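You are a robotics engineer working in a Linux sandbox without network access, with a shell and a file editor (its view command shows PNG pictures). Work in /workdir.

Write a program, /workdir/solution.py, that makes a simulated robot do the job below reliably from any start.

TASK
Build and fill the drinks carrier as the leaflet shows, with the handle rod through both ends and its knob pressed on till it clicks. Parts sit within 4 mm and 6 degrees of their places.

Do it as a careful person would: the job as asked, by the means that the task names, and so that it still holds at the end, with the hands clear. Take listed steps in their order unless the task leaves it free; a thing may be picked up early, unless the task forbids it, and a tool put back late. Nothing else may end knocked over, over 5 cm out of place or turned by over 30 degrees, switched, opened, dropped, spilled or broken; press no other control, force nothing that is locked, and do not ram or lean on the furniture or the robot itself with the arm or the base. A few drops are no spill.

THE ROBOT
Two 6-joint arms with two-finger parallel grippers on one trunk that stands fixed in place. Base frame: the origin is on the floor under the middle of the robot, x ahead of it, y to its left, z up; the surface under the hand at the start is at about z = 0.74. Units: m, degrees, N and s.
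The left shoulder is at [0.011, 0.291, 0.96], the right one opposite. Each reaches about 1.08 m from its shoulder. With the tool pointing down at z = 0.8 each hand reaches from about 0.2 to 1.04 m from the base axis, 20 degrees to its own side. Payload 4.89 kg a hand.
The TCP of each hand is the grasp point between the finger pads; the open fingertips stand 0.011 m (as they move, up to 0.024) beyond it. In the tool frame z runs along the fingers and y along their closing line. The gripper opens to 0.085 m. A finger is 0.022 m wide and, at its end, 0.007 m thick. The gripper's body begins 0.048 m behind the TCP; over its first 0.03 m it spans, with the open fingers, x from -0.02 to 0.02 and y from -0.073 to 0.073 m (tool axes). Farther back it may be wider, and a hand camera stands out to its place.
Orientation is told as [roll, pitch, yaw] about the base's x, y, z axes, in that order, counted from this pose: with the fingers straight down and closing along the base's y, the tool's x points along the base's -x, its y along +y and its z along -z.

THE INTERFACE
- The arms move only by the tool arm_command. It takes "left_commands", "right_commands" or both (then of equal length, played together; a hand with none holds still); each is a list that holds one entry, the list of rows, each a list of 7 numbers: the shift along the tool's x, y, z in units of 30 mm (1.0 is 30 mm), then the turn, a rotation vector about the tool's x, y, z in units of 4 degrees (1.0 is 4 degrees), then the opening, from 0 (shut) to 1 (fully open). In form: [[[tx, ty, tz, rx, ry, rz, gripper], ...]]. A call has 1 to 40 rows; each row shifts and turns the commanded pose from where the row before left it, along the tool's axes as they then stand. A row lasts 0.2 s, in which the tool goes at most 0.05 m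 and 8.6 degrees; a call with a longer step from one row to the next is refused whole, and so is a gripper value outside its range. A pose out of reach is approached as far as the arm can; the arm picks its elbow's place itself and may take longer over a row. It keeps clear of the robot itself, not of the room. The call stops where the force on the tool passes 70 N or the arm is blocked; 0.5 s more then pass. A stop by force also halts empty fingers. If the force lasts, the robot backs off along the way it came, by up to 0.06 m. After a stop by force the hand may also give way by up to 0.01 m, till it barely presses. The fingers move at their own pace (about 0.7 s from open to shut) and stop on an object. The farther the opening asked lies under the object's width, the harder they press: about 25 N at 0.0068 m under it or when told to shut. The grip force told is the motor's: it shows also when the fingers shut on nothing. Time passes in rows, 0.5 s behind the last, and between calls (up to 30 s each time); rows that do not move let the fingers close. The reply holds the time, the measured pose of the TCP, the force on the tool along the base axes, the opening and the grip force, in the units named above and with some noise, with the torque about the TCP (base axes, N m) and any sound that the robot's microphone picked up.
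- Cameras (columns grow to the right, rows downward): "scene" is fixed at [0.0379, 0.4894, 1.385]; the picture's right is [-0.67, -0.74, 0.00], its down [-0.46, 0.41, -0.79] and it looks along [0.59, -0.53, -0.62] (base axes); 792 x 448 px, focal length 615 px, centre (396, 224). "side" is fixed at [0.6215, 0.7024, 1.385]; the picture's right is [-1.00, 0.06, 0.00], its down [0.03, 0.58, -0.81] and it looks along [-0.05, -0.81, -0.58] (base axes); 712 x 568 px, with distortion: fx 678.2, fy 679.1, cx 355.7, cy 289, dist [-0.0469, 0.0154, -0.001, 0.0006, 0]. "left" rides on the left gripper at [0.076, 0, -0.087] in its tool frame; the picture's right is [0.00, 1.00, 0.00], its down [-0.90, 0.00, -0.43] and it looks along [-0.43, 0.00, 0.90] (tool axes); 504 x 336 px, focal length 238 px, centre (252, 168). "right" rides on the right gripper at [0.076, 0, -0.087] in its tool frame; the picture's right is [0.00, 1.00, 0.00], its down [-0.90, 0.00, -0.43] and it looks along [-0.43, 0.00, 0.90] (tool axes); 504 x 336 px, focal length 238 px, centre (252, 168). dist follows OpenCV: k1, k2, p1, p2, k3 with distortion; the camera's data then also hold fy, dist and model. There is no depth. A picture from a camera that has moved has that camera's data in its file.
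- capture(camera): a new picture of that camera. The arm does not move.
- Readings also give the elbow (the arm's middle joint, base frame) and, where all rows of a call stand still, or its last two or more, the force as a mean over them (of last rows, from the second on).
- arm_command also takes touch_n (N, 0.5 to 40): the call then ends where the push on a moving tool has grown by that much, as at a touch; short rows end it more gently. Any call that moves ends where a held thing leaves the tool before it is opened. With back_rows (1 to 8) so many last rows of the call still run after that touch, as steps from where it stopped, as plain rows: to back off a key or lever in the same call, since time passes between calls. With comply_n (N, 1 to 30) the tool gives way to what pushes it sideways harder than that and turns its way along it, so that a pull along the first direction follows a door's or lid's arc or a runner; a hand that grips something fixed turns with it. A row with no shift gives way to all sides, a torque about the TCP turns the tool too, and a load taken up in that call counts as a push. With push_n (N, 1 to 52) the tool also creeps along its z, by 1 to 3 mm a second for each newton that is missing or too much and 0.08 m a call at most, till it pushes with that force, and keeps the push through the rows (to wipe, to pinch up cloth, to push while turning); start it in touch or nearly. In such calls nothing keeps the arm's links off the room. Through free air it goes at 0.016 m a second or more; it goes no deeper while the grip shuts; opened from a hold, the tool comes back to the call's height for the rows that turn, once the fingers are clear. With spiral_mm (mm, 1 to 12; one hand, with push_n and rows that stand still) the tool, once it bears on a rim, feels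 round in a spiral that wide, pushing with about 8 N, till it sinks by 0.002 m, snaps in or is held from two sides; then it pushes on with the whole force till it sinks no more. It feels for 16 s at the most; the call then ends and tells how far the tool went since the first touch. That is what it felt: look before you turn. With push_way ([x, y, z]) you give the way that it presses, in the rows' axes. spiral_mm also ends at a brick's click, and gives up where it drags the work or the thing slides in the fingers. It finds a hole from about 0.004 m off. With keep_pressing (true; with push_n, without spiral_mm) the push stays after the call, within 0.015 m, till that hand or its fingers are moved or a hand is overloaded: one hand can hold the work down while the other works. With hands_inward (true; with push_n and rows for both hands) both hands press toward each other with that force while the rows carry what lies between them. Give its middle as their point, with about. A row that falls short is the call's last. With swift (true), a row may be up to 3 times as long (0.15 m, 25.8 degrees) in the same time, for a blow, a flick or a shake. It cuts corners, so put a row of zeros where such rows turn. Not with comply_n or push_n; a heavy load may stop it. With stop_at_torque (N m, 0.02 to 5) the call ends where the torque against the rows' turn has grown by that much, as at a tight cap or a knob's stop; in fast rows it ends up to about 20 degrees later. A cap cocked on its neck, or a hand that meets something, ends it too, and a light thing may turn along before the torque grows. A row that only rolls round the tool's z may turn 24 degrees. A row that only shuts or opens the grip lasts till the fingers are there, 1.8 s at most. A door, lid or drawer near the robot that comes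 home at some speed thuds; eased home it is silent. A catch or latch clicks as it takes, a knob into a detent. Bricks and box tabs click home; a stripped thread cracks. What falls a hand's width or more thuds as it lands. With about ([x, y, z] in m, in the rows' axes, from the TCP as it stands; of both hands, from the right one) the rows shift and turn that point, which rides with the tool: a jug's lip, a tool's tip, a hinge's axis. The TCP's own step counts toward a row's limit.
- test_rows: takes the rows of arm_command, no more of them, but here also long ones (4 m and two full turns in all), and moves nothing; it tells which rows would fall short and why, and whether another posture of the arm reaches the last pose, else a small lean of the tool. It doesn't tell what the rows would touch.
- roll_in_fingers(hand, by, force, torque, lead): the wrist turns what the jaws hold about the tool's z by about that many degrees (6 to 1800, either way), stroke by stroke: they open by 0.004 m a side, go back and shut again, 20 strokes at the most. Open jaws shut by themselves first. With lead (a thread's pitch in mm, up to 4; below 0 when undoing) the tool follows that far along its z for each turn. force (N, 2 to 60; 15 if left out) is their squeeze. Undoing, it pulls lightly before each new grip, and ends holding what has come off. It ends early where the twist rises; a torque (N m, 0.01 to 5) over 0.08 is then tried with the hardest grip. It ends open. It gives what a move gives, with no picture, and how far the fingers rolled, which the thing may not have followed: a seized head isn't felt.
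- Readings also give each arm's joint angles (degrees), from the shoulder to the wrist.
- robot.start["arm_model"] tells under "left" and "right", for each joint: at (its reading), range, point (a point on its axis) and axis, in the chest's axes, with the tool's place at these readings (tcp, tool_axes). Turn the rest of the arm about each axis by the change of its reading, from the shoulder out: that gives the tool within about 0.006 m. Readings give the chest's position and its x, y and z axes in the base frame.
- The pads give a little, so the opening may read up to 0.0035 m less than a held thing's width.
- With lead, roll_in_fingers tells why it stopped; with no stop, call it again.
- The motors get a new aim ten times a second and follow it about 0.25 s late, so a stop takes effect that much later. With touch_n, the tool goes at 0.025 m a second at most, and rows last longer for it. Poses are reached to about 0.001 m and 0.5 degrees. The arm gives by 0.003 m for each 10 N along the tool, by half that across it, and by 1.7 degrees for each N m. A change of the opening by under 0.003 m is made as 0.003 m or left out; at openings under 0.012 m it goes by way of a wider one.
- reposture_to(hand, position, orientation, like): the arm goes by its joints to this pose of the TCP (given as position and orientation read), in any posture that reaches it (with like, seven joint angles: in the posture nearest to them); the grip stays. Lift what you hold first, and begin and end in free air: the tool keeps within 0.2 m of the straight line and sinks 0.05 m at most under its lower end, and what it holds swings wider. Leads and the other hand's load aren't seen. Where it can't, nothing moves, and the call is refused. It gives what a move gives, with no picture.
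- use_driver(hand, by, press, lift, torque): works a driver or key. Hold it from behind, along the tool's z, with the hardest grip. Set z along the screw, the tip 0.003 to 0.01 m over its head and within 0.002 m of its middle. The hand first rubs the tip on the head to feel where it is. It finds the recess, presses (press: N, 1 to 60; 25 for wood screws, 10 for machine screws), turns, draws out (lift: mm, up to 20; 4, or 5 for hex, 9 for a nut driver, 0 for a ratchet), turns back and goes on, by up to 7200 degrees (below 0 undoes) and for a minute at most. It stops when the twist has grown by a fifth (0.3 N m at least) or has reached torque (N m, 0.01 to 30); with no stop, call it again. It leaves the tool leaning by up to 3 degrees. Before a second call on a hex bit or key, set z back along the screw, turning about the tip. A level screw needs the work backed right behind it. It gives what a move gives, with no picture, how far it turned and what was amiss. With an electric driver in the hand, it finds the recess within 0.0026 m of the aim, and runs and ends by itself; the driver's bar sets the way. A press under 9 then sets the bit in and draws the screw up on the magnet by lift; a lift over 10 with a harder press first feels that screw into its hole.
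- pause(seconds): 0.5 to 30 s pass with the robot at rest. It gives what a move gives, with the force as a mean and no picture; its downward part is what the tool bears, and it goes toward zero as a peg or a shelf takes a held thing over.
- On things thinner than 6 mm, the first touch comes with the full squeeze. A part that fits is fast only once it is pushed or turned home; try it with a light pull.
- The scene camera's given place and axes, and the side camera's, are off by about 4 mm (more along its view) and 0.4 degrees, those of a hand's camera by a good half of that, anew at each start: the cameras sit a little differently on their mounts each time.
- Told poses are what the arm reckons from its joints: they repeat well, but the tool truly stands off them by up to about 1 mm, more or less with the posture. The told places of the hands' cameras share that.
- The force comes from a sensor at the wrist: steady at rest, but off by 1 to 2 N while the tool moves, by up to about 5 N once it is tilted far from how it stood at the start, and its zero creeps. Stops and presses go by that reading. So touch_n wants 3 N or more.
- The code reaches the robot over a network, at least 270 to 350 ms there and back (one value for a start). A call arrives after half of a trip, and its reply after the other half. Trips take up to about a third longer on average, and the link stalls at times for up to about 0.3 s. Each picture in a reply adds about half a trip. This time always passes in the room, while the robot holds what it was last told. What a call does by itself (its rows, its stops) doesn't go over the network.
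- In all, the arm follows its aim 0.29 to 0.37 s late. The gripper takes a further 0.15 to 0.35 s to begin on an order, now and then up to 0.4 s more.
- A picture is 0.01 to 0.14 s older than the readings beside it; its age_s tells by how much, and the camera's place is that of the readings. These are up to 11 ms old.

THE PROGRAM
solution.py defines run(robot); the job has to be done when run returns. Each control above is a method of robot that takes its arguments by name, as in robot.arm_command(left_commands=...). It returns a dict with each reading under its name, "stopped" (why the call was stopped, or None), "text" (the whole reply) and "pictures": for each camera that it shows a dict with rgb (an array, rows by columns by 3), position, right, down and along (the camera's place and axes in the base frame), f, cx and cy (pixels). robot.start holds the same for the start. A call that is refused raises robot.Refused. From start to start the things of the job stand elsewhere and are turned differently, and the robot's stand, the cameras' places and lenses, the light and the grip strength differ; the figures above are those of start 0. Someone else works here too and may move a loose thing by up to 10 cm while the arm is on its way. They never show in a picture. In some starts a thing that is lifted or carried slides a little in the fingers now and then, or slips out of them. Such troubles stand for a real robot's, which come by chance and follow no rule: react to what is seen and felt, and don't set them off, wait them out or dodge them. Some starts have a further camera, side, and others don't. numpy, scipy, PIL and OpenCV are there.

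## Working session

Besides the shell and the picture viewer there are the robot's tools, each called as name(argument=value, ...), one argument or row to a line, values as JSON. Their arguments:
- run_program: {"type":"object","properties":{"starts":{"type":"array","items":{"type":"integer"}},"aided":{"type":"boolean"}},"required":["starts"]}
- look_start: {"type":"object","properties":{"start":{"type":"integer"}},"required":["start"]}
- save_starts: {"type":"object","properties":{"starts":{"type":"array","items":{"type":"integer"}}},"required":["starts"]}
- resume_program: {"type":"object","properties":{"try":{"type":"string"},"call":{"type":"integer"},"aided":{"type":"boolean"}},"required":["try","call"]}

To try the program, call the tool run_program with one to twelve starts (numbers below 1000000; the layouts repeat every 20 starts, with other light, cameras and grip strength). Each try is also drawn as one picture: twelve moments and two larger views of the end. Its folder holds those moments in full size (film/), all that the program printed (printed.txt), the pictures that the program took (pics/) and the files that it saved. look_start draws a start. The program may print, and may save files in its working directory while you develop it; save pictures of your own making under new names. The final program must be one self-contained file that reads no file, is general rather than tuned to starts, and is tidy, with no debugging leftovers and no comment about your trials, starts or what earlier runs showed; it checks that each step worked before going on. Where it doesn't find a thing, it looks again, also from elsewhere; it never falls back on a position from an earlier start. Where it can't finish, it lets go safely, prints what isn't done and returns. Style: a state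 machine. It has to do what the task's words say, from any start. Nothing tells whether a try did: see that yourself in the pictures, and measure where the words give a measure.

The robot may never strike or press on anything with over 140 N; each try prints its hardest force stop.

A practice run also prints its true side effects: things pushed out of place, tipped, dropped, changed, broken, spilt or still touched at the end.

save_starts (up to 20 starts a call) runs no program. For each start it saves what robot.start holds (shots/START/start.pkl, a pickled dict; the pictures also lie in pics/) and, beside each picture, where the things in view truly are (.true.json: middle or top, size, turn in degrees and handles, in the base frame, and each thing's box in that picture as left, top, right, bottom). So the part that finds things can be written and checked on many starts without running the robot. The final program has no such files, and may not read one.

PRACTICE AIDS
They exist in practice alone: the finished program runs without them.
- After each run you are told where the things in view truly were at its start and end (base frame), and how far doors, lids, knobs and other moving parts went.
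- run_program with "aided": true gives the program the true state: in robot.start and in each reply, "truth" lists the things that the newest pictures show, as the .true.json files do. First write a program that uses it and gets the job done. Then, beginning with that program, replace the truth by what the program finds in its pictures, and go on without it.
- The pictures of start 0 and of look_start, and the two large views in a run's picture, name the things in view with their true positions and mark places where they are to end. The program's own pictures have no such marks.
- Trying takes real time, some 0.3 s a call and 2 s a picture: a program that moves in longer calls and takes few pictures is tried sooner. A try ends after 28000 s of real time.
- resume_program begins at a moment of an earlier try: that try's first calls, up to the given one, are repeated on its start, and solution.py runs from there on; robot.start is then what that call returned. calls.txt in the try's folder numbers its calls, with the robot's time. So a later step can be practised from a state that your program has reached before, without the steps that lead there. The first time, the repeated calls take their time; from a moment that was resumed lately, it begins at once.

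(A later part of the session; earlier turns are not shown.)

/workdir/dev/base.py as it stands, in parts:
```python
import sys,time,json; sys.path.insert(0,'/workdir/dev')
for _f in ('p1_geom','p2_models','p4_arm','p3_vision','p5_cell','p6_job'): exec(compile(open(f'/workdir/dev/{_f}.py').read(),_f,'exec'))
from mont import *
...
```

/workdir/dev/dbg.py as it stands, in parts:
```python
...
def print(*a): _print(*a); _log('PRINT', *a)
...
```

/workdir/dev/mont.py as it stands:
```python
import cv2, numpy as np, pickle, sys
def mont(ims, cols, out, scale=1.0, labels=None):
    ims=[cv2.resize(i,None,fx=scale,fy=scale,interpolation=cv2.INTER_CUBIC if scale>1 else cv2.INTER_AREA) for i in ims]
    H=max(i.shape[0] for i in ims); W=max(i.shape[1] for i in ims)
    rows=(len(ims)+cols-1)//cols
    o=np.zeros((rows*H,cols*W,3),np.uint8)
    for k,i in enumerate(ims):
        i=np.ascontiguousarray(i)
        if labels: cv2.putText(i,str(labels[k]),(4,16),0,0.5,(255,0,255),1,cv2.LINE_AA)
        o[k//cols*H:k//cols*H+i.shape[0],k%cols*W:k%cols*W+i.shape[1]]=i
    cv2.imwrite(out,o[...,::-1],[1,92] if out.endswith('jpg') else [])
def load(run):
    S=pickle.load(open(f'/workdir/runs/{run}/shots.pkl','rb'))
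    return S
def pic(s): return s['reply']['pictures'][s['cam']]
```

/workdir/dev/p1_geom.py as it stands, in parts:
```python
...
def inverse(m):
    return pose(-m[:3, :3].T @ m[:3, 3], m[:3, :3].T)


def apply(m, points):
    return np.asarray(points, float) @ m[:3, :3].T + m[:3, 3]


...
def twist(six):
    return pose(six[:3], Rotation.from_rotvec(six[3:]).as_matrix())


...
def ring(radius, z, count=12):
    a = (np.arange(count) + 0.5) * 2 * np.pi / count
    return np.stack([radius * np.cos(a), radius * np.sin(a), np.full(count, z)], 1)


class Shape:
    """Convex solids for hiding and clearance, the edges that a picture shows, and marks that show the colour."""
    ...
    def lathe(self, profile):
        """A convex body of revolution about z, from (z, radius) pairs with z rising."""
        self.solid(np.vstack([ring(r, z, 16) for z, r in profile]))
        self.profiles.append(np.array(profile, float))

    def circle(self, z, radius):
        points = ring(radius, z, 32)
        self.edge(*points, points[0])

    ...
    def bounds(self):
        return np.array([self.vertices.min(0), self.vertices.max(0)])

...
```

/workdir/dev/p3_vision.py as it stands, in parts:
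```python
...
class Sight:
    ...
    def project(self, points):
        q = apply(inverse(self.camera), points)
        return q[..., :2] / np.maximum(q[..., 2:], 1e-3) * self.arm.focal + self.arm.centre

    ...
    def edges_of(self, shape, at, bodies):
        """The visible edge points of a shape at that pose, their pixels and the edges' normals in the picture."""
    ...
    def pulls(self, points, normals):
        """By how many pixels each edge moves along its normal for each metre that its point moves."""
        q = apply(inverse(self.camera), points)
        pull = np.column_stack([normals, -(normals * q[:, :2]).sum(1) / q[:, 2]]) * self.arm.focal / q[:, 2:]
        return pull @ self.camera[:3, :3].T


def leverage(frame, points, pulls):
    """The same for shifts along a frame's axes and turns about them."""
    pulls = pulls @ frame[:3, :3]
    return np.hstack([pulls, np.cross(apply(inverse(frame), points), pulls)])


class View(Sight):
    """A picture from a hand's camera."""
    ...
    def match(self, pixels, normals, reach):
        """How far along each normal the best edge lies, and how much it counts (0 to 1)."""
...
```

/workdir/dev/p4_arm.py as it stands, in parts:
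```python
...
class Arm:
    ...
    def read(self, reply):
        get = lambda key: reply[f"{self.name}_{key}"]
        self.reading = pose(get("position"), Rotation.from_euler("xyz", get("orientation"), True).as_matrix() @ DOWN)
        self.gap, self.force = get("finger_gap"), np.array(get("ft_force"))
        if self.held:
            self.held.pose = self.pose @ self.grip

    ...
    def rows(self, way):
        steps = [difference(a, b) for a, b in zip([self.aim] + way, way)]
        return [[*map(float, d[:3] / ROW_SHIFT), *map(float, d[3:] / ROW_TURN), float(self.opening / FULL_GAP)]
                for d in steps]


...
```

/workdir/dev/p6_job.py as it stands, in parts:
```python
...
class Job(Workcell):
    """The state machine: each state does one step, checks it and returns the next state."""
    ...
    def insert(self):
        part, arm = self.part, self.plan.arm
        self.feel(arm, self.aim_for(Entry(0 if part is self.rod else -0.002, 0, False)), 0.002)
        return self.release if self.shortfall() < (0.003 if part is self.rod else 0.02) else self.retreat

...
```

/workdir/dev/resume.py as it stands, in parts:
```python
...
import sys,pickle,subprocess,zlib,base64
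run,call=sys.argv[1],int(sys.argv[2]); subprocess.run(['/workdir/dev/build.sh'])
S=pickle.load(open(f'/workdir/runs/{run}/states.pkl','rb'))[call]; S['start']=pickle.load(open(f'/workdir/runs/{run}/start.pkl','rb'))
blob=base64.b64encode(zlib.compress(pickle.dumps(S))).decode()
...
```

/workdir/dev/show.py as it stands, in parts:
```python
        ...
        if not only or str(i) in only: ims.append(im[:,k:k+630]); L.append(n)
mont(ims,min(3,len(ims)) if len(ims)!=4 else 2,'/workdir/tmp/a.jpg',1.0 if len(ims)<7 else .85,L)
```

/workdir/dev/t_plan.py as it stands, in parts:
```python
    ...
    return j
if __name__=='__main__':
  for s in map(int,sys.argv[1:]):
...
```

```bash
cd /workdir/runs; cat 010_start1/log.txt | cut -c1-190 | grep -v "fit.* carrier" | sed -n '3,400p' | awk 'NR<46 || NR>112'
```

```text
[0 0s] SURVEY   cpu 0
[7 7s] CALIBRATE   cpu 9
[33 74s] FETCH short divider  cpu 11
[33 74s]   plan right grasp [ 0.  0. 20.] [ 0.   0.  -0.  92.9] room 13.8 seat [ 0.  0. 38.]
[35 81s]   fit#0 short divider 1v 0.81/170 moved [ 1.1 -1.2  0. ] [ 0.   0.  -0.2] err [-0.2  1.6  0.2] tilt 0.0/0
[35 81s]   plan right grasp [ 0.  0. 20.] [ 0.   0.  -0.  92.7] room 13.8 seat [ 0.  0. 38.]
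[37 86s]   fit#1 short divider 2v 0.80/320 moved [-0.7  0.4  0. ] [-0.  -0.   0.1] err [-0.5  0.9  0.2] tilt 0.0/0
[42 97s]       truth short divider [0.591, -0.205, 0.819] yaw -87.0 tilt 0
[42 97s] CARRY short divider  cpu 12
[43 102s]       truth short divider [0.545, 0.022, 0.958] yaw -172.0 tilt 0
[43 102s] ALIGN short divider 0 cpu 12
[47 109s]   fit#3 short divider 2v 0.75/214 moved [-1.2 -0.2 -0.1] [-0.  -0.9 -0.1] err [ 0.1 -0.3  0.2] tilt 0.3/0
[49 113s]       truth short divider [0.547, 0.022, 0.958] yaw -172.0 tilt 0
[51 122s]       truth short divider [0.547, 0.022, 0.838] yaw -172.0 tilt 0
[51 122s] ALIGN short divider 1 cpu 14
[55 127s]   fit#5 short divider 2v 0.72/146 moved [ 0.1  0.2 -1.5] [-0.1  0.2  0. ] err [ 0.4  0.1 -1.2] tilt 0.2/0
[57 131s]       truth short divider [0.545, 0.022, 0.839] yaw -172.0 tilt 0
[58 132s] INSERT short divider  cpu 15
[59 140s]       truth short divider [0.546, 0.021, 0.778] yaw -172.0 tilt 0
[59 140s] RELEASE short divider  cpu 15
[63 148s]   fit#7 short divider 1v 0.83/189 moved [ 2.  -0.2  0.6] [-0.7  1.   0.2] err [2.2 0.7 0.8] tilt 1.2/0
[63 148s] FETCH long divider  cpu 15
[63 148s]   plan left grasp [36. -0. 35.] [ 20.   -0.2   0.  -90.3] room 26.5 seat [ 0.  0. 38.]
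[65 153s]   fit#8 long divider 1v 0.86/159 moved [-1.9  1.1  0. ] [0.  0.  0.3] err [ 0.1 -2.2  0. ] tilt 0.1/0
[65 153s]   plan left grasp [36. -0. 35.] [ 20.   -0.1   0.  -90. ] room 26.1 seat [ 0.  0. 38.]
[67 157s]   fit#9 long divider 2v 0.86/272 moved [ 2.2 -0.1  0.1] [ 0.1 -0.  -0.3] err [ 0.2 -0.   0.2] tilt 0.0/0
[73 169s]       truth long divider [0.594, 0.31, 0.819] yaw -90.0 tilt 0
[73 169s] CARRY long divider  cpu 16
[75 184s]       truth long divider [0.546, 0.021, 0.957] yaw 118.0 tilt 0
[76 185s] ALIGN long divider 0 cpu 16
[80 192s]   fit#11 long divider 2v 0.68/230 moved [-0.1  0.6  0.6] [ 0.   0.1 -0.1] err [0.  0.7 2. ] tilt 0.1/0
[84 204s]       truth long divider [0.546, 0.022, 0.85] yaw 119.0 tilt 0
[84 204s] ALIGN long divider 1 cpu 17
[88 208s]   fit#13 long divider 2v 0.59/166 moved [ 0.1 -0.4 -0.4] [-0.1 -1.8 -0.4] err [-0.3  0.4  0.7] tilt 1.9/0
[89 210s]       truth long divider [0.546, 0.022, 0.851] yaw 119.0 tilt 2
[92 216s]       truth long divider [0.547, 0.021, 0.848] yaw 99.0 tilt 2
[92 216s] ALIGN long divider 2 cpu 19
[95 220s] INSERT long divider  cpu 19
[96 228s]       truth long divider [0.547, 0.02, 0.78] yaw 99.0 tilt 2
[96 228s]   move left {'touch_n': 4} F [0.1, 0.0, 1.1] gap 0.0059 stopped in row 36 (left hand): the force on the tool changed by as much as was asked
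[96 228s] RELEASE long divider  cpu 19
[97 230s]       truth long divider [0.547, 0.021, 0.778] yaw 99.0 tilt 0
[100 236s]   fit#15 long divider 1v 0.86/148 moved [0.1 0.4 0.4] [ 0.7 -0.1  0.3] err [ 0.8 -0.3  0.7] tilt 0.7/0
[100 236s] FETCH zobo bottle  cpu 19
[100 236s]   plan left grasp [  0.    0.  124.5] [-0. -0.  0. -0.] room 60.0 seat [37. 34.  8.]
[205 448s] RELEASE kunu bottle  cpu 33
[209 455s]   fit#49 kunu bottle 1v 0.69/106 moved [-0.6 -0.8  5.1] [ 0.2 -0.8 -0.4] err [ 2.7 -1.8  5. ] tilt 0.9/0
[209 455s] FETCH kunu bottle  cpu 33
[209 455s]   plan right grasp [  0.    0.  124.5] [ 0. -0.  0. -0.] room 60.0 seat [ 37. -34.   8.]
[211 462s]   fit#50 kunu bottle 1v 0.65/124 moved [-0.7 -0.9  0.1] [0. 0. 0.] err [-1.1  0.3 -0.6] tilt 0.0/0
[211 462s]   plan right grasp [  0.    0.  124.5] [ 0. -0.  0. -0.] room 60.0 seat [ 37. -34.   8.]
[213 465s]   fit#51 kunu bottle 2v 0.64/248 moved [0.3 0.1 0.1] [-0.  0.  0.] err [-0.9  0.3 -0.4] tilt 0.0/0
[219 478s]       truth kunu bottle [0.455, -0.239, 0.851] yaw -179.0 tilt 0
[219 478s] CARRY kunu bottle  cpu 34
[221 491s]       truth kunu bottle [0.574, 0.064, 0.991] yaw -80.0 tilt 1
[221 491s] ALIGN kunu bottle 0 cpu 34
[225 497s]   fit#53 kunu bottle 2v 0.60/236 moved [ 0.9 -0.  -0.8] [-0.  -0.2  0. ] err [-0.4  0.1 -0.4] tilt 0.5/0
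[226 500s]       truth kunu bottle [0.576, 0.061, 0.989] yaw -81.0 tilt 1
[229 509s]       truth kunu bottle [0.576, 0.062, 0.889] yaw -81.0 tilt 0
[229 509s] ALIGN kunu bottle 1 cpu 35
[231 509s]   fit#55 kunu bottle 2v 0.68/192 moved [ 0.5  0.9 -0.6] [ 0.3 -0.7 -0. ] err [-1.3  0.4 -1.5] tilt 1.3/0
[234 518s]       truth kunu bottle [0.575, 0.063, 0.821] yaw -81.0 tilt 1
[234 518s] ALIGN kunu bottle 2 cpu 36
[236 518s]   fit#57 kunu bottle 2v 0.66/141 moved [0.8 0.2 0.2] [ 0.1  0.3 -0. ] err [-1.2  1.3 -1.2] tilt 0.2/1
[238 523s]       truth kunu bottle [0.576, 0.061, 0.822] yaw -81.0 tilt 1
[239 524s] INSERT kunu bottle  cpu 37
[240 527s]       truth kunu bottle [0.577, 0.062, 0.809] yaw -80.0 tilt 1
[240 527s]   move right {'touch_n': 4} F [0.3, -0.7, -1.3] gap 0.0301 stopped in row 7 (right hand): the force on the tool changed by as much as was asked
[240 527s] RELEASE kunu bottle  cpu 37
[244 533s]   fit#59 kunu bottle 1v 0.72/133 moved [-5.2 -2.6  5.5] [ 0.3  1.2 -1.4] err [ 0.5 -2.9  5.4] tilt 1.1/0
[244 533s] FETCH handle rod  cpu 37
[244 533s]   plan left grasp [ -6.   0. -14.] [  0.   -0.1   0.  -90.3] room 6.6 seat [ 79.   0. 150.]
[246 539s]   fit#60 handle rod 1v 0.78/161 moved [ 0.  -2.6  0.3] [-0.1  0.  -0. ] err [-0.2  0.5  0.3] tilt 90.0/90
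[246 539s]   plan left grasp [ -6.   0. -14.] [  0.   -0.1   0.  -90.2] room 6.6 seat [ 79.   0. 150.]
[248 544s]   fit#61 handle rod 2v 0.80/265 moved [-0.   0.2  0.2] [-0.  0. -0.] err [0.  0.3 0.3] tilt 90.0/90
[254 556s]       truth handle rod [0.383, 0.311, 0.811] yaw 0.0 tilt 90
[254 556s] CARRY handle rod  cpu 39
[256 566s]       truth handle rod [0.518, 0.212, 0.89] yaw 10.0 tilt 90
[256 566s] ALIGN handle rod 0 cpu 39
[260 573s]   fit#63 handle rod 2v 0.73/216 moved [1.5 0.  0.5] [0.2 0.5 0. ] err [0.5 0.4 0.8] tilt 90.3/90
[264 587s]       truth handle rod [0.541, 0.059, 0.89] yaw 17.0 tilt 91
[264 587s] ALIGN handle rod 1 cpu 40
[268 592s]   fit#65 handle rod 2v 0.64/182 moved [-0.2  0.1 -0.3] [-0.   2.1 -0.2] err [0.7 0.  0.1] tilt 91.7/92
[270 596s]       truth handle rod [0.541, 0.056, 0.891] yaw 7.0 tilt 90
[271 597s]       truth handle rod [0.542, 0.055, 0.889] yaw 11.0 tilt 90
[271 597s] INSERT handle rod  cpu 41
[272 601s]       truth handle rod [0.546, 0.027, 0.889] yaw 8.0 tilt 90
[272 601s]   move left {'touch_n': 4} F [0.8, -0.2, 1.4] gap 0.0272 stopped in row 16 (left hand): the force on the tool changed by as much as was asked
[272 601s] RETREAT handle rod  cpu 41
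[272 601s] PRINT the handle rod stuck 5 mm short of its seat
[273 604s] ALIGN handle rod 1 cpu 41
[277 608s]   fit#67 handle rod 2v 0.65/174 moved [ 0.2 -0.   0.1] [ 0.  -0.1  0. ] err [-0.1  0.2  0.4] tilt 90.1/90
[280 613s] INSERT handle rod  cpu 43
[281 618s]       truth handle rod [0.547, 0.023, 0.889] yaw 8.0 tilt 90
[281 618s] RELEASE handle rod  cpu 43
[285 624s]   fit#69 handle rod 1v 0.78/127 moved [-2.3  0.  -1.4] [ 0.  -2.2 -0. ] err [-0.2  1.5  5.9] tilt 87.9/90
[285 624s] FETCH end knob  cpu 43
[285 624s]   plan right grasp [-19.    0.  -12.5] [ 0.   0.  -0.  92.9] room 3.1 seat [-81.   0. 150.]
[287 633s]   fit#70 end knob 1v 0.80/61 moved [ 0.   1.2 -0.7] [ 0.1 -0.  -0. ] err [0.3 0.2 0.8] tilt 90.0/90
[287 633s]   plan right grasp [-19.    0.  -12.5] [ 0.   0.  -0.  92.7] room 3.1 seat [-81.   0. 150.]
[289 638s]   fit#71 end knob 2v 0.79/122 moved [ 0.1  0.3 -0.1] [-0.8  0.   0. ] err [0.2 0.1 0.7] tilt 90.0/90
[295 651s]       truth end knob [0.377, -0.186, 0.811] yaw 2.0 tilt 90
[295 651s] CARRY end knob  cpu 48
[296 655s]       truth end knob [0.562, -0.097, 0.888] yaw 9.0 tilt 90
[296 655s] ALIGN end knob 0 cpu 48
[300 661s]   fit#73 end knob 2v 0.78/101 moved [-0.2 -0.3  0.4] [ 0.   1.6 -0.1] err [0.3 0.  1.3] tilt 91.5/90
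[302 665s]       truth end knob [0.564, -0.097, 0.889] yaw 22.0 tilt 92
[304 669s]       truth end knob [0.561, -0.077, 0.889] yaw 17.0 tilt 91
[304 669s] ALIGN end knob 1 cpu 49
[307 673s] BACK_ROD end knob  cpu 49
[313 689s] PRESS end knob  cpu 49
[314 692s]       truth end knob [0.56, -0.071, 0.889] yaw 18.0 tilt 92
[314 692s] PRINT short 0.00046160371649489607 [ 0.9 -3.7  0.5] [-0.6  2.9  1.5] 3.790763193160014 -2.958967579406328
[315 693s] PRINT short -2.6227409408274838e-05 [ 1.6 -5.9  0.6] [-0.8  5.2  1.4] 6.069064251586654 -5.263408029041113
[316 695s] PRINT short -0.0001222816391474868 [ 2.  -8.2  0.5] [-1.1  7.5  1.2] 8.4029583131883 -7.582239660113327
[317 696s] PRINT short -0.0006367070506806127 [  2.  -10.6   0.7] [-1.5  9.3  1.7] 10.777047322889524 -9.422133172005475
[318 698s] PRINT short -0.0003253449776892958 [  1.9 -11.5   0.5] [-1.8 10.9  1.6] 11.653233191567802 -11.048592097028582
[319 700s]       truth handle rod [0.546, 0.025, 0.889] yaw 8.0 tilt 90
[319 700s]       truth end knob [0.56, -0.069, 0.889] yaw 15.0 tilt 91
[319 700s] PRINT short -0.0010378126124672982 [  2.4 -15.4   1. ] [-2.5 15.   2.6] 15.583629129406694 -15.208491925903951
[320 701s]   move left {} F [-2.1, 14.1, 2.6] gap 0.0 heard: snap
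[320 701s] PRINT short -0.0018521761700241168 [  2.3 -15.2  -0.3] [-2.1 14.1  2.6] 15.37338297572467 -14.259846713219517
[321 703s] PRINT short -0.002075883357144065 [  2.9 -18.    0.4] [-2.3 15.7  2.5] 18.22972432536468 -15.871746644532191
[322 704s] PRINT short -0.00204325540474104 [  2.5 -21.7   0.3] [-3.6 19.4  3.3] 21.83222747392709 -19.722927372082943
[323 706s] PRINT short -0.00204325540474104 [  2.4 -21.8   0.3] [-3.5 19.6  3. ] 21.91660283997696 -19.905733661074112
[326 710s] RELEASE end knob  cpu 49
[330 717s]   fit#75 end knob 1v 0.76/61 moved [0.5 0.3 0.2] [0.5 0.4 0. ] err [-0.2  0.4  0.4] tilt 90.3/90
[330 717s] FINISH   cpu 49
```

View /workdir/runs/010_start1/film.png

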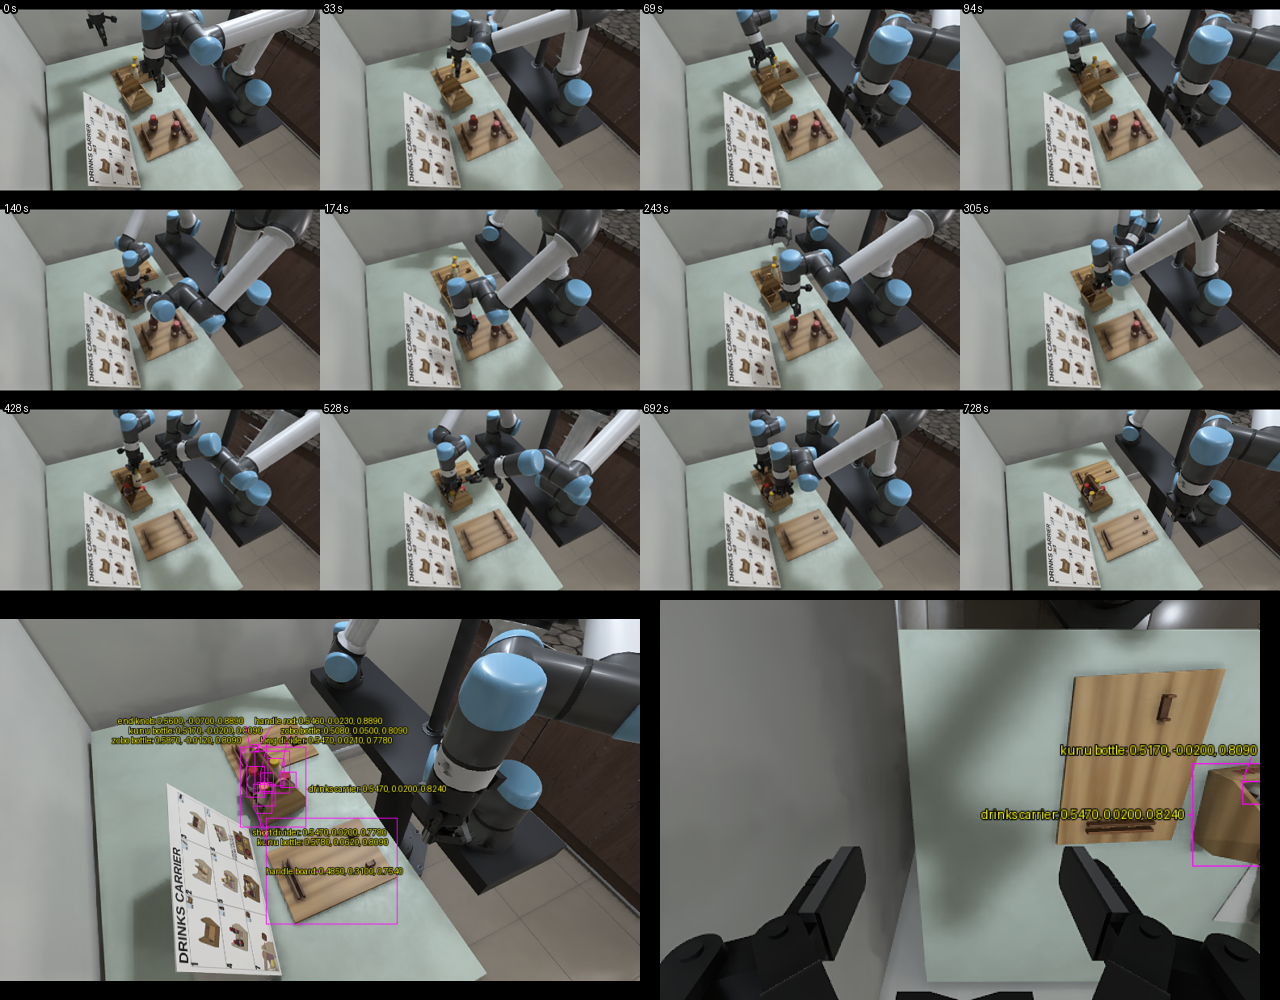

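```bash
cd /workdir/runs; cat 010_start8/log.txt | cut -c1-170 | grep -v "fit.* carrier" | sed -n '9,36p'; grep -h "heard" 010_start8/log.txt; grep -h "bottle.*v " 010_start8/log.txt | cut -c1-150; cat 010_start6/log.txt; cat ../shots/1/pics/000_left.true.json | head -c 1500
```

```text
[37 84s]   fit#1 short divider 2v 0.89/324 moved [-0.2 -0.3 -0. ] [-0.   0.   0.1] err [ 0.4  0.5 -0.2] tilt 0.1/0
[43 97s]       truth short divider [0.611, -0.247, 0.801] yaw -87.0 tilt 0
[43 97s] CARRY short divider  cpu 12
[44 102s]       truth short divider [0.544, 0.007, 0.941] yaw -89.0 tilt 0
[44 102s] ALIGN short divider 0 cpu 12
[48 107s]   fit#3 short divider 2v 0.68/239 moved [ -1.1  -0.4 -16.9] [-0.5 -1.   0.3] err [0.5 0.3 1.6] tilt 1.3/0
[49 110s]       truth short divider [0.543, 0.008, 0.958] yaw -89.0 tilt 1
[51 113s]       truth short divider [0.544, 0.008, 0.956] yaw -89.0 tilt 1
[55 117s]   fit#5 short divider 2v 0.75/241 moved [ 0.1 -0.1 -1.1] [-0.1  1.9 -0.1] err [0.9 0.7 1.1] tilt 1.8/1
[59 129s]       truth short divider [0.542, 0.007, 0.837] yaw -89.0 tilt 1
[59 129s] ALIGN short divider 1 cpu 15
[63 134s]   fit#7 short divider 2v 0.77/246 moved [-2.2 -0.2 -0.7] [-0.6 -0.5 -0.1] err [ 0.7 -1.9  0.2] tilt 0.6/1
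[64 137s]       truth short divider [0.542, 0.009, 0.838] yaw -89.0 tilt 1
[65 138s]       truth short divider [0.543, 0.011, 0.838] yaw -89.0 tilt 1
[66 140s] INSERT short divider  cpu 17
[67 143s]       truth drinks carrier [0.542, 0.009, 0.824] yaw 1.0 tilt 0
[67 143s]       truth short divider [0.543, 0.01, 0.817] yaw -90.0 tilt 1
[67 143s]   move right {'touch_n': 4} F [-0.2, 0.5, -0.4] gap 0.0061 stopped in row 13 (right hand): the force on the tool changed by as much as was asked
[67 143s] RETREAT short divider  cpu 17
[67 143s] PRINT the short divider stuck 39 mm short of its seat
[68 146s] ALIGN short divider 1 cpu 17
[70 146s]   fit#9 short divider 2v 0.74/222 moved [1.2 0.4 0.4] [0.3 0.  0.1] err [ 0.6 -0.5  0.2] tilt 0.3/0
[73 152s] INSERT short divider  cpu 18
[74 159s]       truth short divider [0.542, 0.01, 0.778] yaw -89.0 tilt 1
[74 159s] RELEASE short divider  cpu 18
[78 166s]   fit#11 short divider 1v 0.89/168 moved [2.5 0.5 0.1] [ 0.1 -1.1  0.1] err [ 0.4  1.5 -0.2] tilt 1.0/0
[78 166s] FETCH long divider  cpu 18
[78 166s]   plan left grasp [36. -0. 35.] [ 19.8   3.3  -0.  -80.5] room 26.5 seat [ 0.  0. 38.]
[325 695s]   move left {} F [-15.0, 0.8, 2.9] gap 0.0 heard: snap
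[118 258s]   fit#22 zobo bottle 1v 0.73/124 moved [ 0.7  1.  -0. ] [-0.  0. -0.] err [-0.4  0.2 -1. ] tilt 0.0/0
[120 261s]   fit#23 zobo bottle 2v 0.72/248 moved [ 0.1 -0.3 -0.1] [-0.  0. -0.] err [-0.3 -0.1 -1.1] tilt 0.0/0
[129 278s]   fit#25 zobo bottle 2v 0.68/222 moved [-0.1  0.2  1.1] [ 0.  -0.3 -0. ] err [-0.6 -0.6  0.9] tilt 0.6/0
[135 290s]   fit#27 zobo bottle 2v 0.65/228 moved [-1.6  1.1 -2.8] [ 0.6  1.3 -0. ] err [-0.6  0.4 -2.1] tilt 1.3/0
[141 300s]   fit#29 zobo bottle 2v 0.69/169 moved [-1.3 -0.   0.3] [-0.   0.7 -0. ] err [-0.8  0.4 -2. ] tilt 0.3/1
[149 314s]   fit#31 zobo bottle 1v 0.71/142 moved [-2.3  0.   2.8] [-0.2  1.6  0.3] err [-2.2  1.5  2.6] tilt 1.3/0
[151 319s]   fit#32 zobo bottle 1v 0.71/130 moved [ 0.4 -0.7 -0.9] [ 0.  -0.  -6.7] err [-0.1  0.2 -1.7] tilt 0.0/0
[153 323s]   fit#33 zobo bottle 2v 0.69/258 moved [ 0.1  0.2 -0.1] [-0.  0. -0.] err [-0.   0.4 -1.8] tilt 0.0/0
[164 345s]   fit#35 zobo bottle 2v 0.66/227 moved [-0.3  0.2 -2.1] [-0.1  0.4 -0. ] err [ 0.7  0.6 -3.1] tilt 0.2/1
[170 356s]   fit#37 zobo bottle 2v 0.65/201 moved [ 2.1 -0.  -1.1] [ 0.1 -0.8 -0.1] err [ 1.2 -0.3 -4.5] tilt 0.8/1
[177 371s]   fit#39 zobo bottle 2v 0.71/145 moved [0.3 0.1 2.5] [ 0.4 -0.7 -0. ] err [ 0.6 -0.4 -1.1] tilt 0.9/0
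[185 385s]   fit#41 zobo bottle 1v 0.82/111 moved [ 0.2  1.  -3.4] [ 0.8 -0.9 -2.9] err [ 2.1 -0.  -3.6] tilt 1.3/0
[188 397s]   fit#42 kunu bottle 1v 0.70/145 moved [1.5 0.1 0.5] [-0.1  0.  -5.3] err [ 0.6 -0.8 -0.2] tilt 0.1/0
[190 402s]   fit#43 kunu bottle 2v 0.72/284 moved [ 0.2  0.2 -0. ] [-0.  -0.   0.1] err [ 0.8 -0.6 -0.2] tilt 0.1/0
[201 425s]   fit#45 kunu bottle 2v 0.65/235 moved [-3.2 -1.9 -2.1] [-0.8  1.4  0.2] err [-0.4 -1.7 -1.8] tilt 1.3/0
[207 437s]   fit#47 kunu bottle 2v 0.65/210 moved [0.  0.9 0.9] [ 0.6 -0.5  0. ] err [-1.1 -1.5 -1.4] tilt 0.8/2
[215 451s]   fit#49 kunu bottle 2v 0.62/157 moved [-1.5 -1.3 -0.8] [-0.9  1.3 -0. ] err [-0.9 -1.9 -2.1] tilt 1.9/1
[223 465s]   fit#51 kunu bottle 1v 0.79/125 moved [-0.9 -0.9 -1.3] [-0.9  2.1  2. ] err [-1.2 -1.5 -1.7] tilt 2.2/0
[225 470s]   fit#52 kunu bottle 1v 0.71/125 moved [-1.2 -1.3 -0. ] [-0.  0.  0.] err [-0.6 -0.3 -0.7] tilt 0.0/0
[227 473s]   fit#53 kunu bottle 2v 0.70/249 moved [0.2 0.1 0.1] [-0.  0.  0.] err [-0.3 -0.2 -0.6] tilt 0.1/0
[236 491s]   fit#55 kunu bottle 2v 0.66/150 moved [-0.1 -0.5  1.5] [-0.1 -0.5  0. ] err [ 0.  -1.2  1.9] tilt 0.7/0
[241 502s]   fit#57 kunu bottle 2v 0.63/223 moved [-3.9  0.4 -3.6] [0.  2.5 0.3] err [-2.3 -1.7 -0.7] tilt 2.4/0
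[248 516s]   fit#59 kunu bottle 2v 0.68/137 moved [6.  0.9 0.2] [ 0.3 -2.9  0. ] err [-0.2  0.7  0.1] tilt 2.8/2
[256 530s]   fit#61 kunu bottle 1v 0.72/111 moved [-2.6 -2.7 -1.8] [-0.5  0.5  0. ] err [-0.3 -0.7 -1.9] tilt 0.8/0
[0 0s]       truth zobo bottle [0.509, 0.251, 0.81] yaw -141.0 tilt 0
[0 0s]       truth kunu bottle [0.489, -0.331, 0.81] yaw 10.0 tilt 0
[0 0s] SURVEY   cpu 0
[7 7s] CALIBRATE   cpu 9
[10 26s]       truth drinks carrier [0.49, 0.04, 0.824] yaw 107.0 tilt 0
[11 26s]       truth drinks carrier [0.488, 0.04, 0.824] yaw 107.0 tilt 0
[20 44s] PRINT the cameras could not be matched with the carrier
[20 44s] RECOVER   cpu 10
{"time_s": 0.0, "things": [{"name": "drinks carrier", "centre": [0.546, 0.021, 0.824], "size": [0.158, 0.146, 0.169], "yaw": 98.0, "tilt": 0, "foot_top_z": [0.74, 0.909], "box": [7, 75, 187, 177]}, {"name": "short divider", "centre": [0.592, -0.205, 0.779], "size": [0.128, 0.006, 0.06], "yaw": -87.0, "tilt": 0, "foot_top_z": [0.749, 0.809], "box": [0, 148, 28, 162]}, {"name": "long divider", "centre": [0.595, 0.31, 0.779], "size": [0.14, 0.006, 0.06], "yaw": -90.0, "tilt": 0, "foot_top_z": [0.749, 0.809], "box": [254, 149, 338, 165]}, {"name": "zobo bottle", "centre": [0.441, 0.345, 0.81], "size": [0.052, 0.052, 0.122], "yaw": 84.0, "tilt": 0, "foot_top_z": [0.749, 0.87], "box": [304, 40, 360, 82]}, {"name": "zobo bottle", "centre": [0.533, 0.261, 0.81], "size": [0.052, 0.052, 0.122], "yaw": 115.0, "tilt": 0, "foot_top_z": [0.749, 0.87], "box": [251, 103, 286, 150]}, {"name": "kunu bottle", "centre": [0.489, -0.162, 0.81], "size": [0.052, 0.052, 0.122], "yaw": -87.0, "tilt": 0, "foot_top_z": [0.749, 0.87], "box": [0, 75, 30, 113]}, {"name": "kunu bottle", "centre": [0.455, -0.239, 0.81], "size": [0.052, 0.052, 0.122], "yaw": -179.0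, "tilt": 0, "foot_top_z": [0.749, 0.87]}, {"name": "handle rod", "centre": [0.384, 0.311, 0.771], "size": [0.028, 0.028, 0.19], "yaw": 0.0, "tilt": 90, "foot_top_z": [0.755, 0.787], "box": [238, 5, 376, 28]}, {"name": "end knob", "centre": [0.378, -0.186, 0.771], "size": [0.028, 0.028, 0.022], "yaw": 3.0, "tilt": 90, "foot_top_z": [0.755, 0.787]}, 
```

```bash
cd /workdir/dev; cat > off.py <<'E'
import sys,time,json,glob,copy,os; sys.path.insert(0,'/workdir/dev')
for _f in ('p1_geom','p2_models','p4_arm','p3_vision','p5_cell','p6_job'): exec(compile(open(f'/workdir/dev/{_f}.py').read(),_f,'exec'))
from mont import *
np.set_printoptions(precision=2,suppress=True,linewidth=200)
class R: pass
_J={}
def job(run):
    if run not in _J:
        r=R(); r.start=pickle.load(open(f'/workdir/runs/{run}/start.pkl','rb')); _J[run]=Job(r)
    return _J[run]
def mkview(j,d):
    arms={a.name:copy.copy(a) for a in j.arms}
    for n,(t,g) in d['tools'].items(): arms[n].reading=t; arms[n].tool_offset=np.zeros(3); arms[n].camera_offset=np.zeros(3); arms[n].gap=g
    a=arms[d['arm']]; a.mount=d['mount']; T=d['told']
    return View(dict(rgb=cv2.imdecode(d['rgb'],1),position=T[:3,3],right=T[:3,0],down=T[:3,1],along=T[:3,2]),a,list(arms.values()))
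def case(run,k):
    j=job(run); d=pickle.load(open(f'/workdir/runs/{run}/f{k:03d}.pkl','rb'))
    B=[copy.copy(b) for b in j.bodies]
    for b,p in zip(B,d['poses']): b.pose=p
    d['body']=B[d['i']]; d['others']=[b for b in B if b is not d['body'] and b.pose is not None]; d['V']=[mkview(j,v) for v in d['views']]; d['B']=B
    return d
def cases(pattern,name=''):
    for f in sorted(glob.glob(f'/workdir/runs/{pattern}/f*.pkl')):
        run,k=f.split('/')[-2],int(f[-7:-4])
        if name in job(run).bodies[pickle.load(open(f,'rb'))['i']].name: yield run,k,case(run,k)
def overlay(v,shape,at,others,size=420,dots=True):
    c=v.project(apply(at,shape.vertices)); lo,hi=c.min(0),c.max(0); m=np.clip((lo+hi)/2,0,v.arm.size); half=np.clip((hi-lo).max()/2+14,30,170); s=size/2/half
    M=np.array([[s,0,size/2-s*m[0]],[0,s,size/2-s*m[1]]])
    im=cv2.warpAffine((255*(v.rgb/255.)**.7).astype(np.uint8),M,(size,size),flags=cv2.INTER_CUBIC)
    P,uv,n=v.edges_of(shape,at,others)
    if len(P) and dots:
        off,w=v.match(uv,n,1.5)
        for p,ww,o in zip(uv,w,off): cv2.circle(im,tuple(np.round((M@[*p,1])*16).astype(int).tolist()),18,(0,60,255) if ww>.2 and abs(o)<1 else (255,0,255),-1,cv2.LINE_AA,4)
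    return im
if __name__=='__main__':
    ims=[];L=[]; run=None
    for a in sys.argv[1:]:
        if 'start' in a: run=a; continue
        raw=a.endswith('r'); d=case(run,int(a.rstrip('r')))
        for v in d['V']:
            ims.append(overlay(v,d['body'].shape,d['found'],d['others'],dots=not raw)); L.append(a)
    mont(ims,4 if len(ims)>6 else min(3,len(ims)) if len(ims)!=4 else 2,'/workdir/tmp/a.jpg',1.0 if len(ims)<7 else .9,L)
E
python off.py 010_start8 35 37 57 7
```

```text
(no output)
```

View /workdir/tmp/a.jpg

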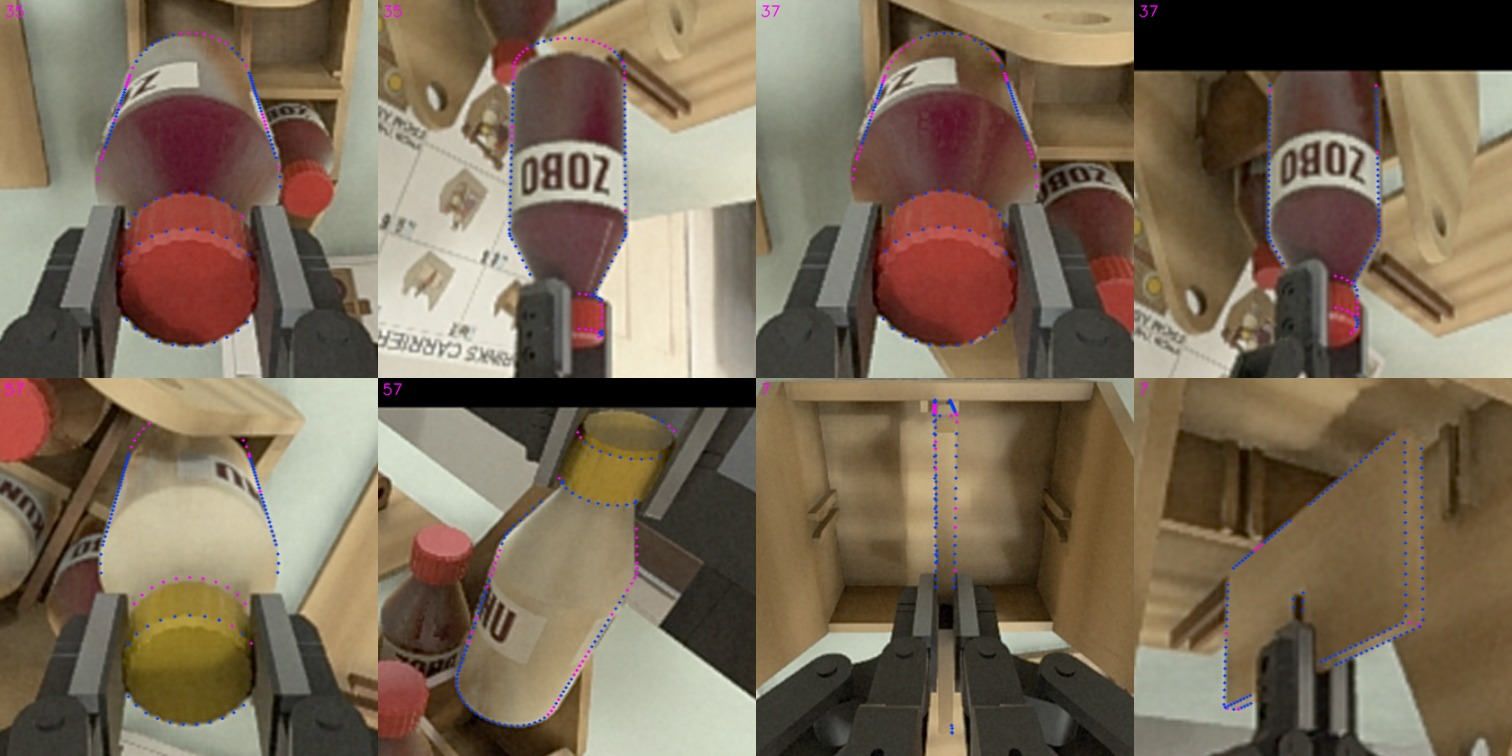

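```bash
cd /workdir/dev; cat > cal_lathe.py <<'E'
from off import *
def mk(P):
    s=Shape(0.002)
    for p in P: s.lathe([tuple(k) for k in p])
    s.marks=np.vstack([ring(0.009, 0.118, 4), ring(0.009, 0.111, 4)]); return s
def calib(C,P,fixed,its=6):
    P=[np.array(p,float) for p in P]; nk=sum(map(len,P)); off=np.cumsum([0]+[len(p) for p in P])
    for it in range(its):
        sh=mk(P); H=np.eye(2*nk)/.003**2; g=np.zeros(2*nk); sup=[]; errs=[]
        for d in C:
            at=d['found']; rows=[];miss=[];W=[]
            for v in d['V']:
                pts,px,n=v.edges_of(sh,at,d['others'])
                if len(pts)<8: continue
                o,w=v.match(px,n,3 if it<3 else 2); pl=v.pulls(pts,n); loc=apply(inverse(at),pts); pll=pl@at[:3,:3]; r=np.hypot(loc[:,0],loc[:,1])
                Js=np.zeros((len(pts),2*nk)); rad=(pll[:,:2]*loc[:,:2]).sum(1)/r
                dist=np.array([np.abs(np.interp(loc[:,2],p[:,0],p[:,1],left=9,right=9)-r) if 0 else np.abs(np.interp(loc[:,2],p[:,0],p[:,1])-r)+10*np.maximum(0,np.maximum(p[0,0]-loc[:,2],loc[:,2]-p[-1,0])) for p in P]).argmin(0)
                for i,p in enumerate(P):
                    for k in range(len(p)):
                        wk=np.interp(loc[:,2],p[:,0],np.eye(len(p))[k])*(dist==i); Js[:,2*(off[i]+k)]=wk*pll[:,2]; Js[:,2*(off[i]+k)+1]=wk*rad
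                rows.append(np.hstack([leverage(at,pts,pl),Js])); miss.append(o); W.append(w/(1+(o/1.)**2)**1.5)
            A=np.vstack(rows); m=np.concatenate(miss); W=np.concatenate(W); sup.append(W.mean())
            N=A.T@(A*W[:,None]); b=A.T@(W*m)
            c=sh.bounds.mean(0); e=(d['truth']['centre']-apply(at,c))@at[:3,:3]; errs.append(-e)
            M=np.hstack([np.eye(3),np.cross(c,np.eye(3))]); N[:6,:6]+=M.T@M/.0004**2+np.diag([0,0,0,1,1,1])/np.radians(1)**2; b[:6]+=M.T@e/.0004**2
            Ki=np.linalg.inv(N[:6,:6]); H+=N[6:,6:]-N[6:,:6]@Ki@N[:6,6:]; g+=b[6:]-N[6:,:6]@Ki@b[:6]; d['k']=(Ki,N[:6,6:],b[:6])
        for f in fixed: H[f,f]+=1e12
        x=np.linalg.solve(H,g)
        for d in C: Ki,B,b=d['k']; d['found']=d['found']@twist(Ki@(b-B@x))
        for i,p in enumerate(P): p+=x[2*off[i]:2*off[i+1]].reshape(-1,2)
        print(np.mean(sup).round(3),[ (p*1000).round(1).tolist() for p in P],'err',np.mean(errs,0)*1000,np.std(errs,0)*1000)
    return P
if __name__=='__main__':
    C=[d for _,_,d in cases('010_*','bottle') if len(d['V'])==2 and d['truth']]; print(len(C))
    P=calib(C,[[(0,.021),(.006,.0255),(.0775,.0255),(.104,.012)],[(.107,.015),(.1195,.015),(.1215,.0135)]],[0,12],8)
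E
python cal_lathe.py
```

```text
34
0.561 [[[0.0, 20.6], [4.6, 25.4], [74.7, 25.7], [105.4, 9.9]], [[106.4, 14.9], [119.1, 14.7], [121.5, 13.1]]] err [-0.34 -0.12 -0.81] [0.95 0.71 1.7 ]
0.656 [[[0.0, 19.7], [4.6, 25.5], [74.2, 25.8], [106.5, 8.8]], [[106.2, 14.7], [119.4, 14.7], [121.5, 13.2]]] err [-0.14 -0.06 -0.02] [0.56 0.55 0.68]
0.68 [[[0.0, 19.2], [4.7, 25.6], [74.0, 25.8], [106.8, 8.3]], [[106.1, 14.6], [119.5, 14.7], [121.5, 13.3]]] err [-0.07 -0.03  0.03] [0.45 0.49 0.4 ]
0.695 [[[0.0, 19.0], [5.0, 25.6], [73.8, 25.8], [106.8, 8.3]], [[106.2, 14.6], [119.7, 14.6], [121.5, 13.3]]] err [-0.04 -0.01  0.02] [0.41 0.45 0.31]
0.7 [[[0.0, 19.0], [5.2, 25.7], [73.7, 25.9], [106.7, 8.2]], [[106.2, 14.6], [119.7, 14.6], [121.5, 13.3]]] err [-0.02  0.01  0.02] [0.4  0.43 0.29]
0.705 [[[0.0, 18.9], [5.4, 25.8], [73.6, 25.9], [106.7, 8.2]], [[106.2, 14.6], [119.8, 14.6], [121.5, 13.3]]] err [-0.    0.02  0.02] [0.39 0.41 0.28]
0.711 [[[0.0, 18.9], [5.6, 25.9], [73.5, 25.9], [106.7, 8.2]], [[106.2, 14.6], [119.8, 14.6], [121.5, 13.4]]] err [0.01 0.04 0.02] [0.38 0.39 0.27]
0.715 [[[0.0, 18.9], [5.8, 25.9], [73.3, 26.0], [106.8, 8.3]], [[106.2, 14.6], [119.8, 14.6], [121.5, 13.4]]] err [0.01 0.05 0.02] [0.38 0.37 0.27]
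```

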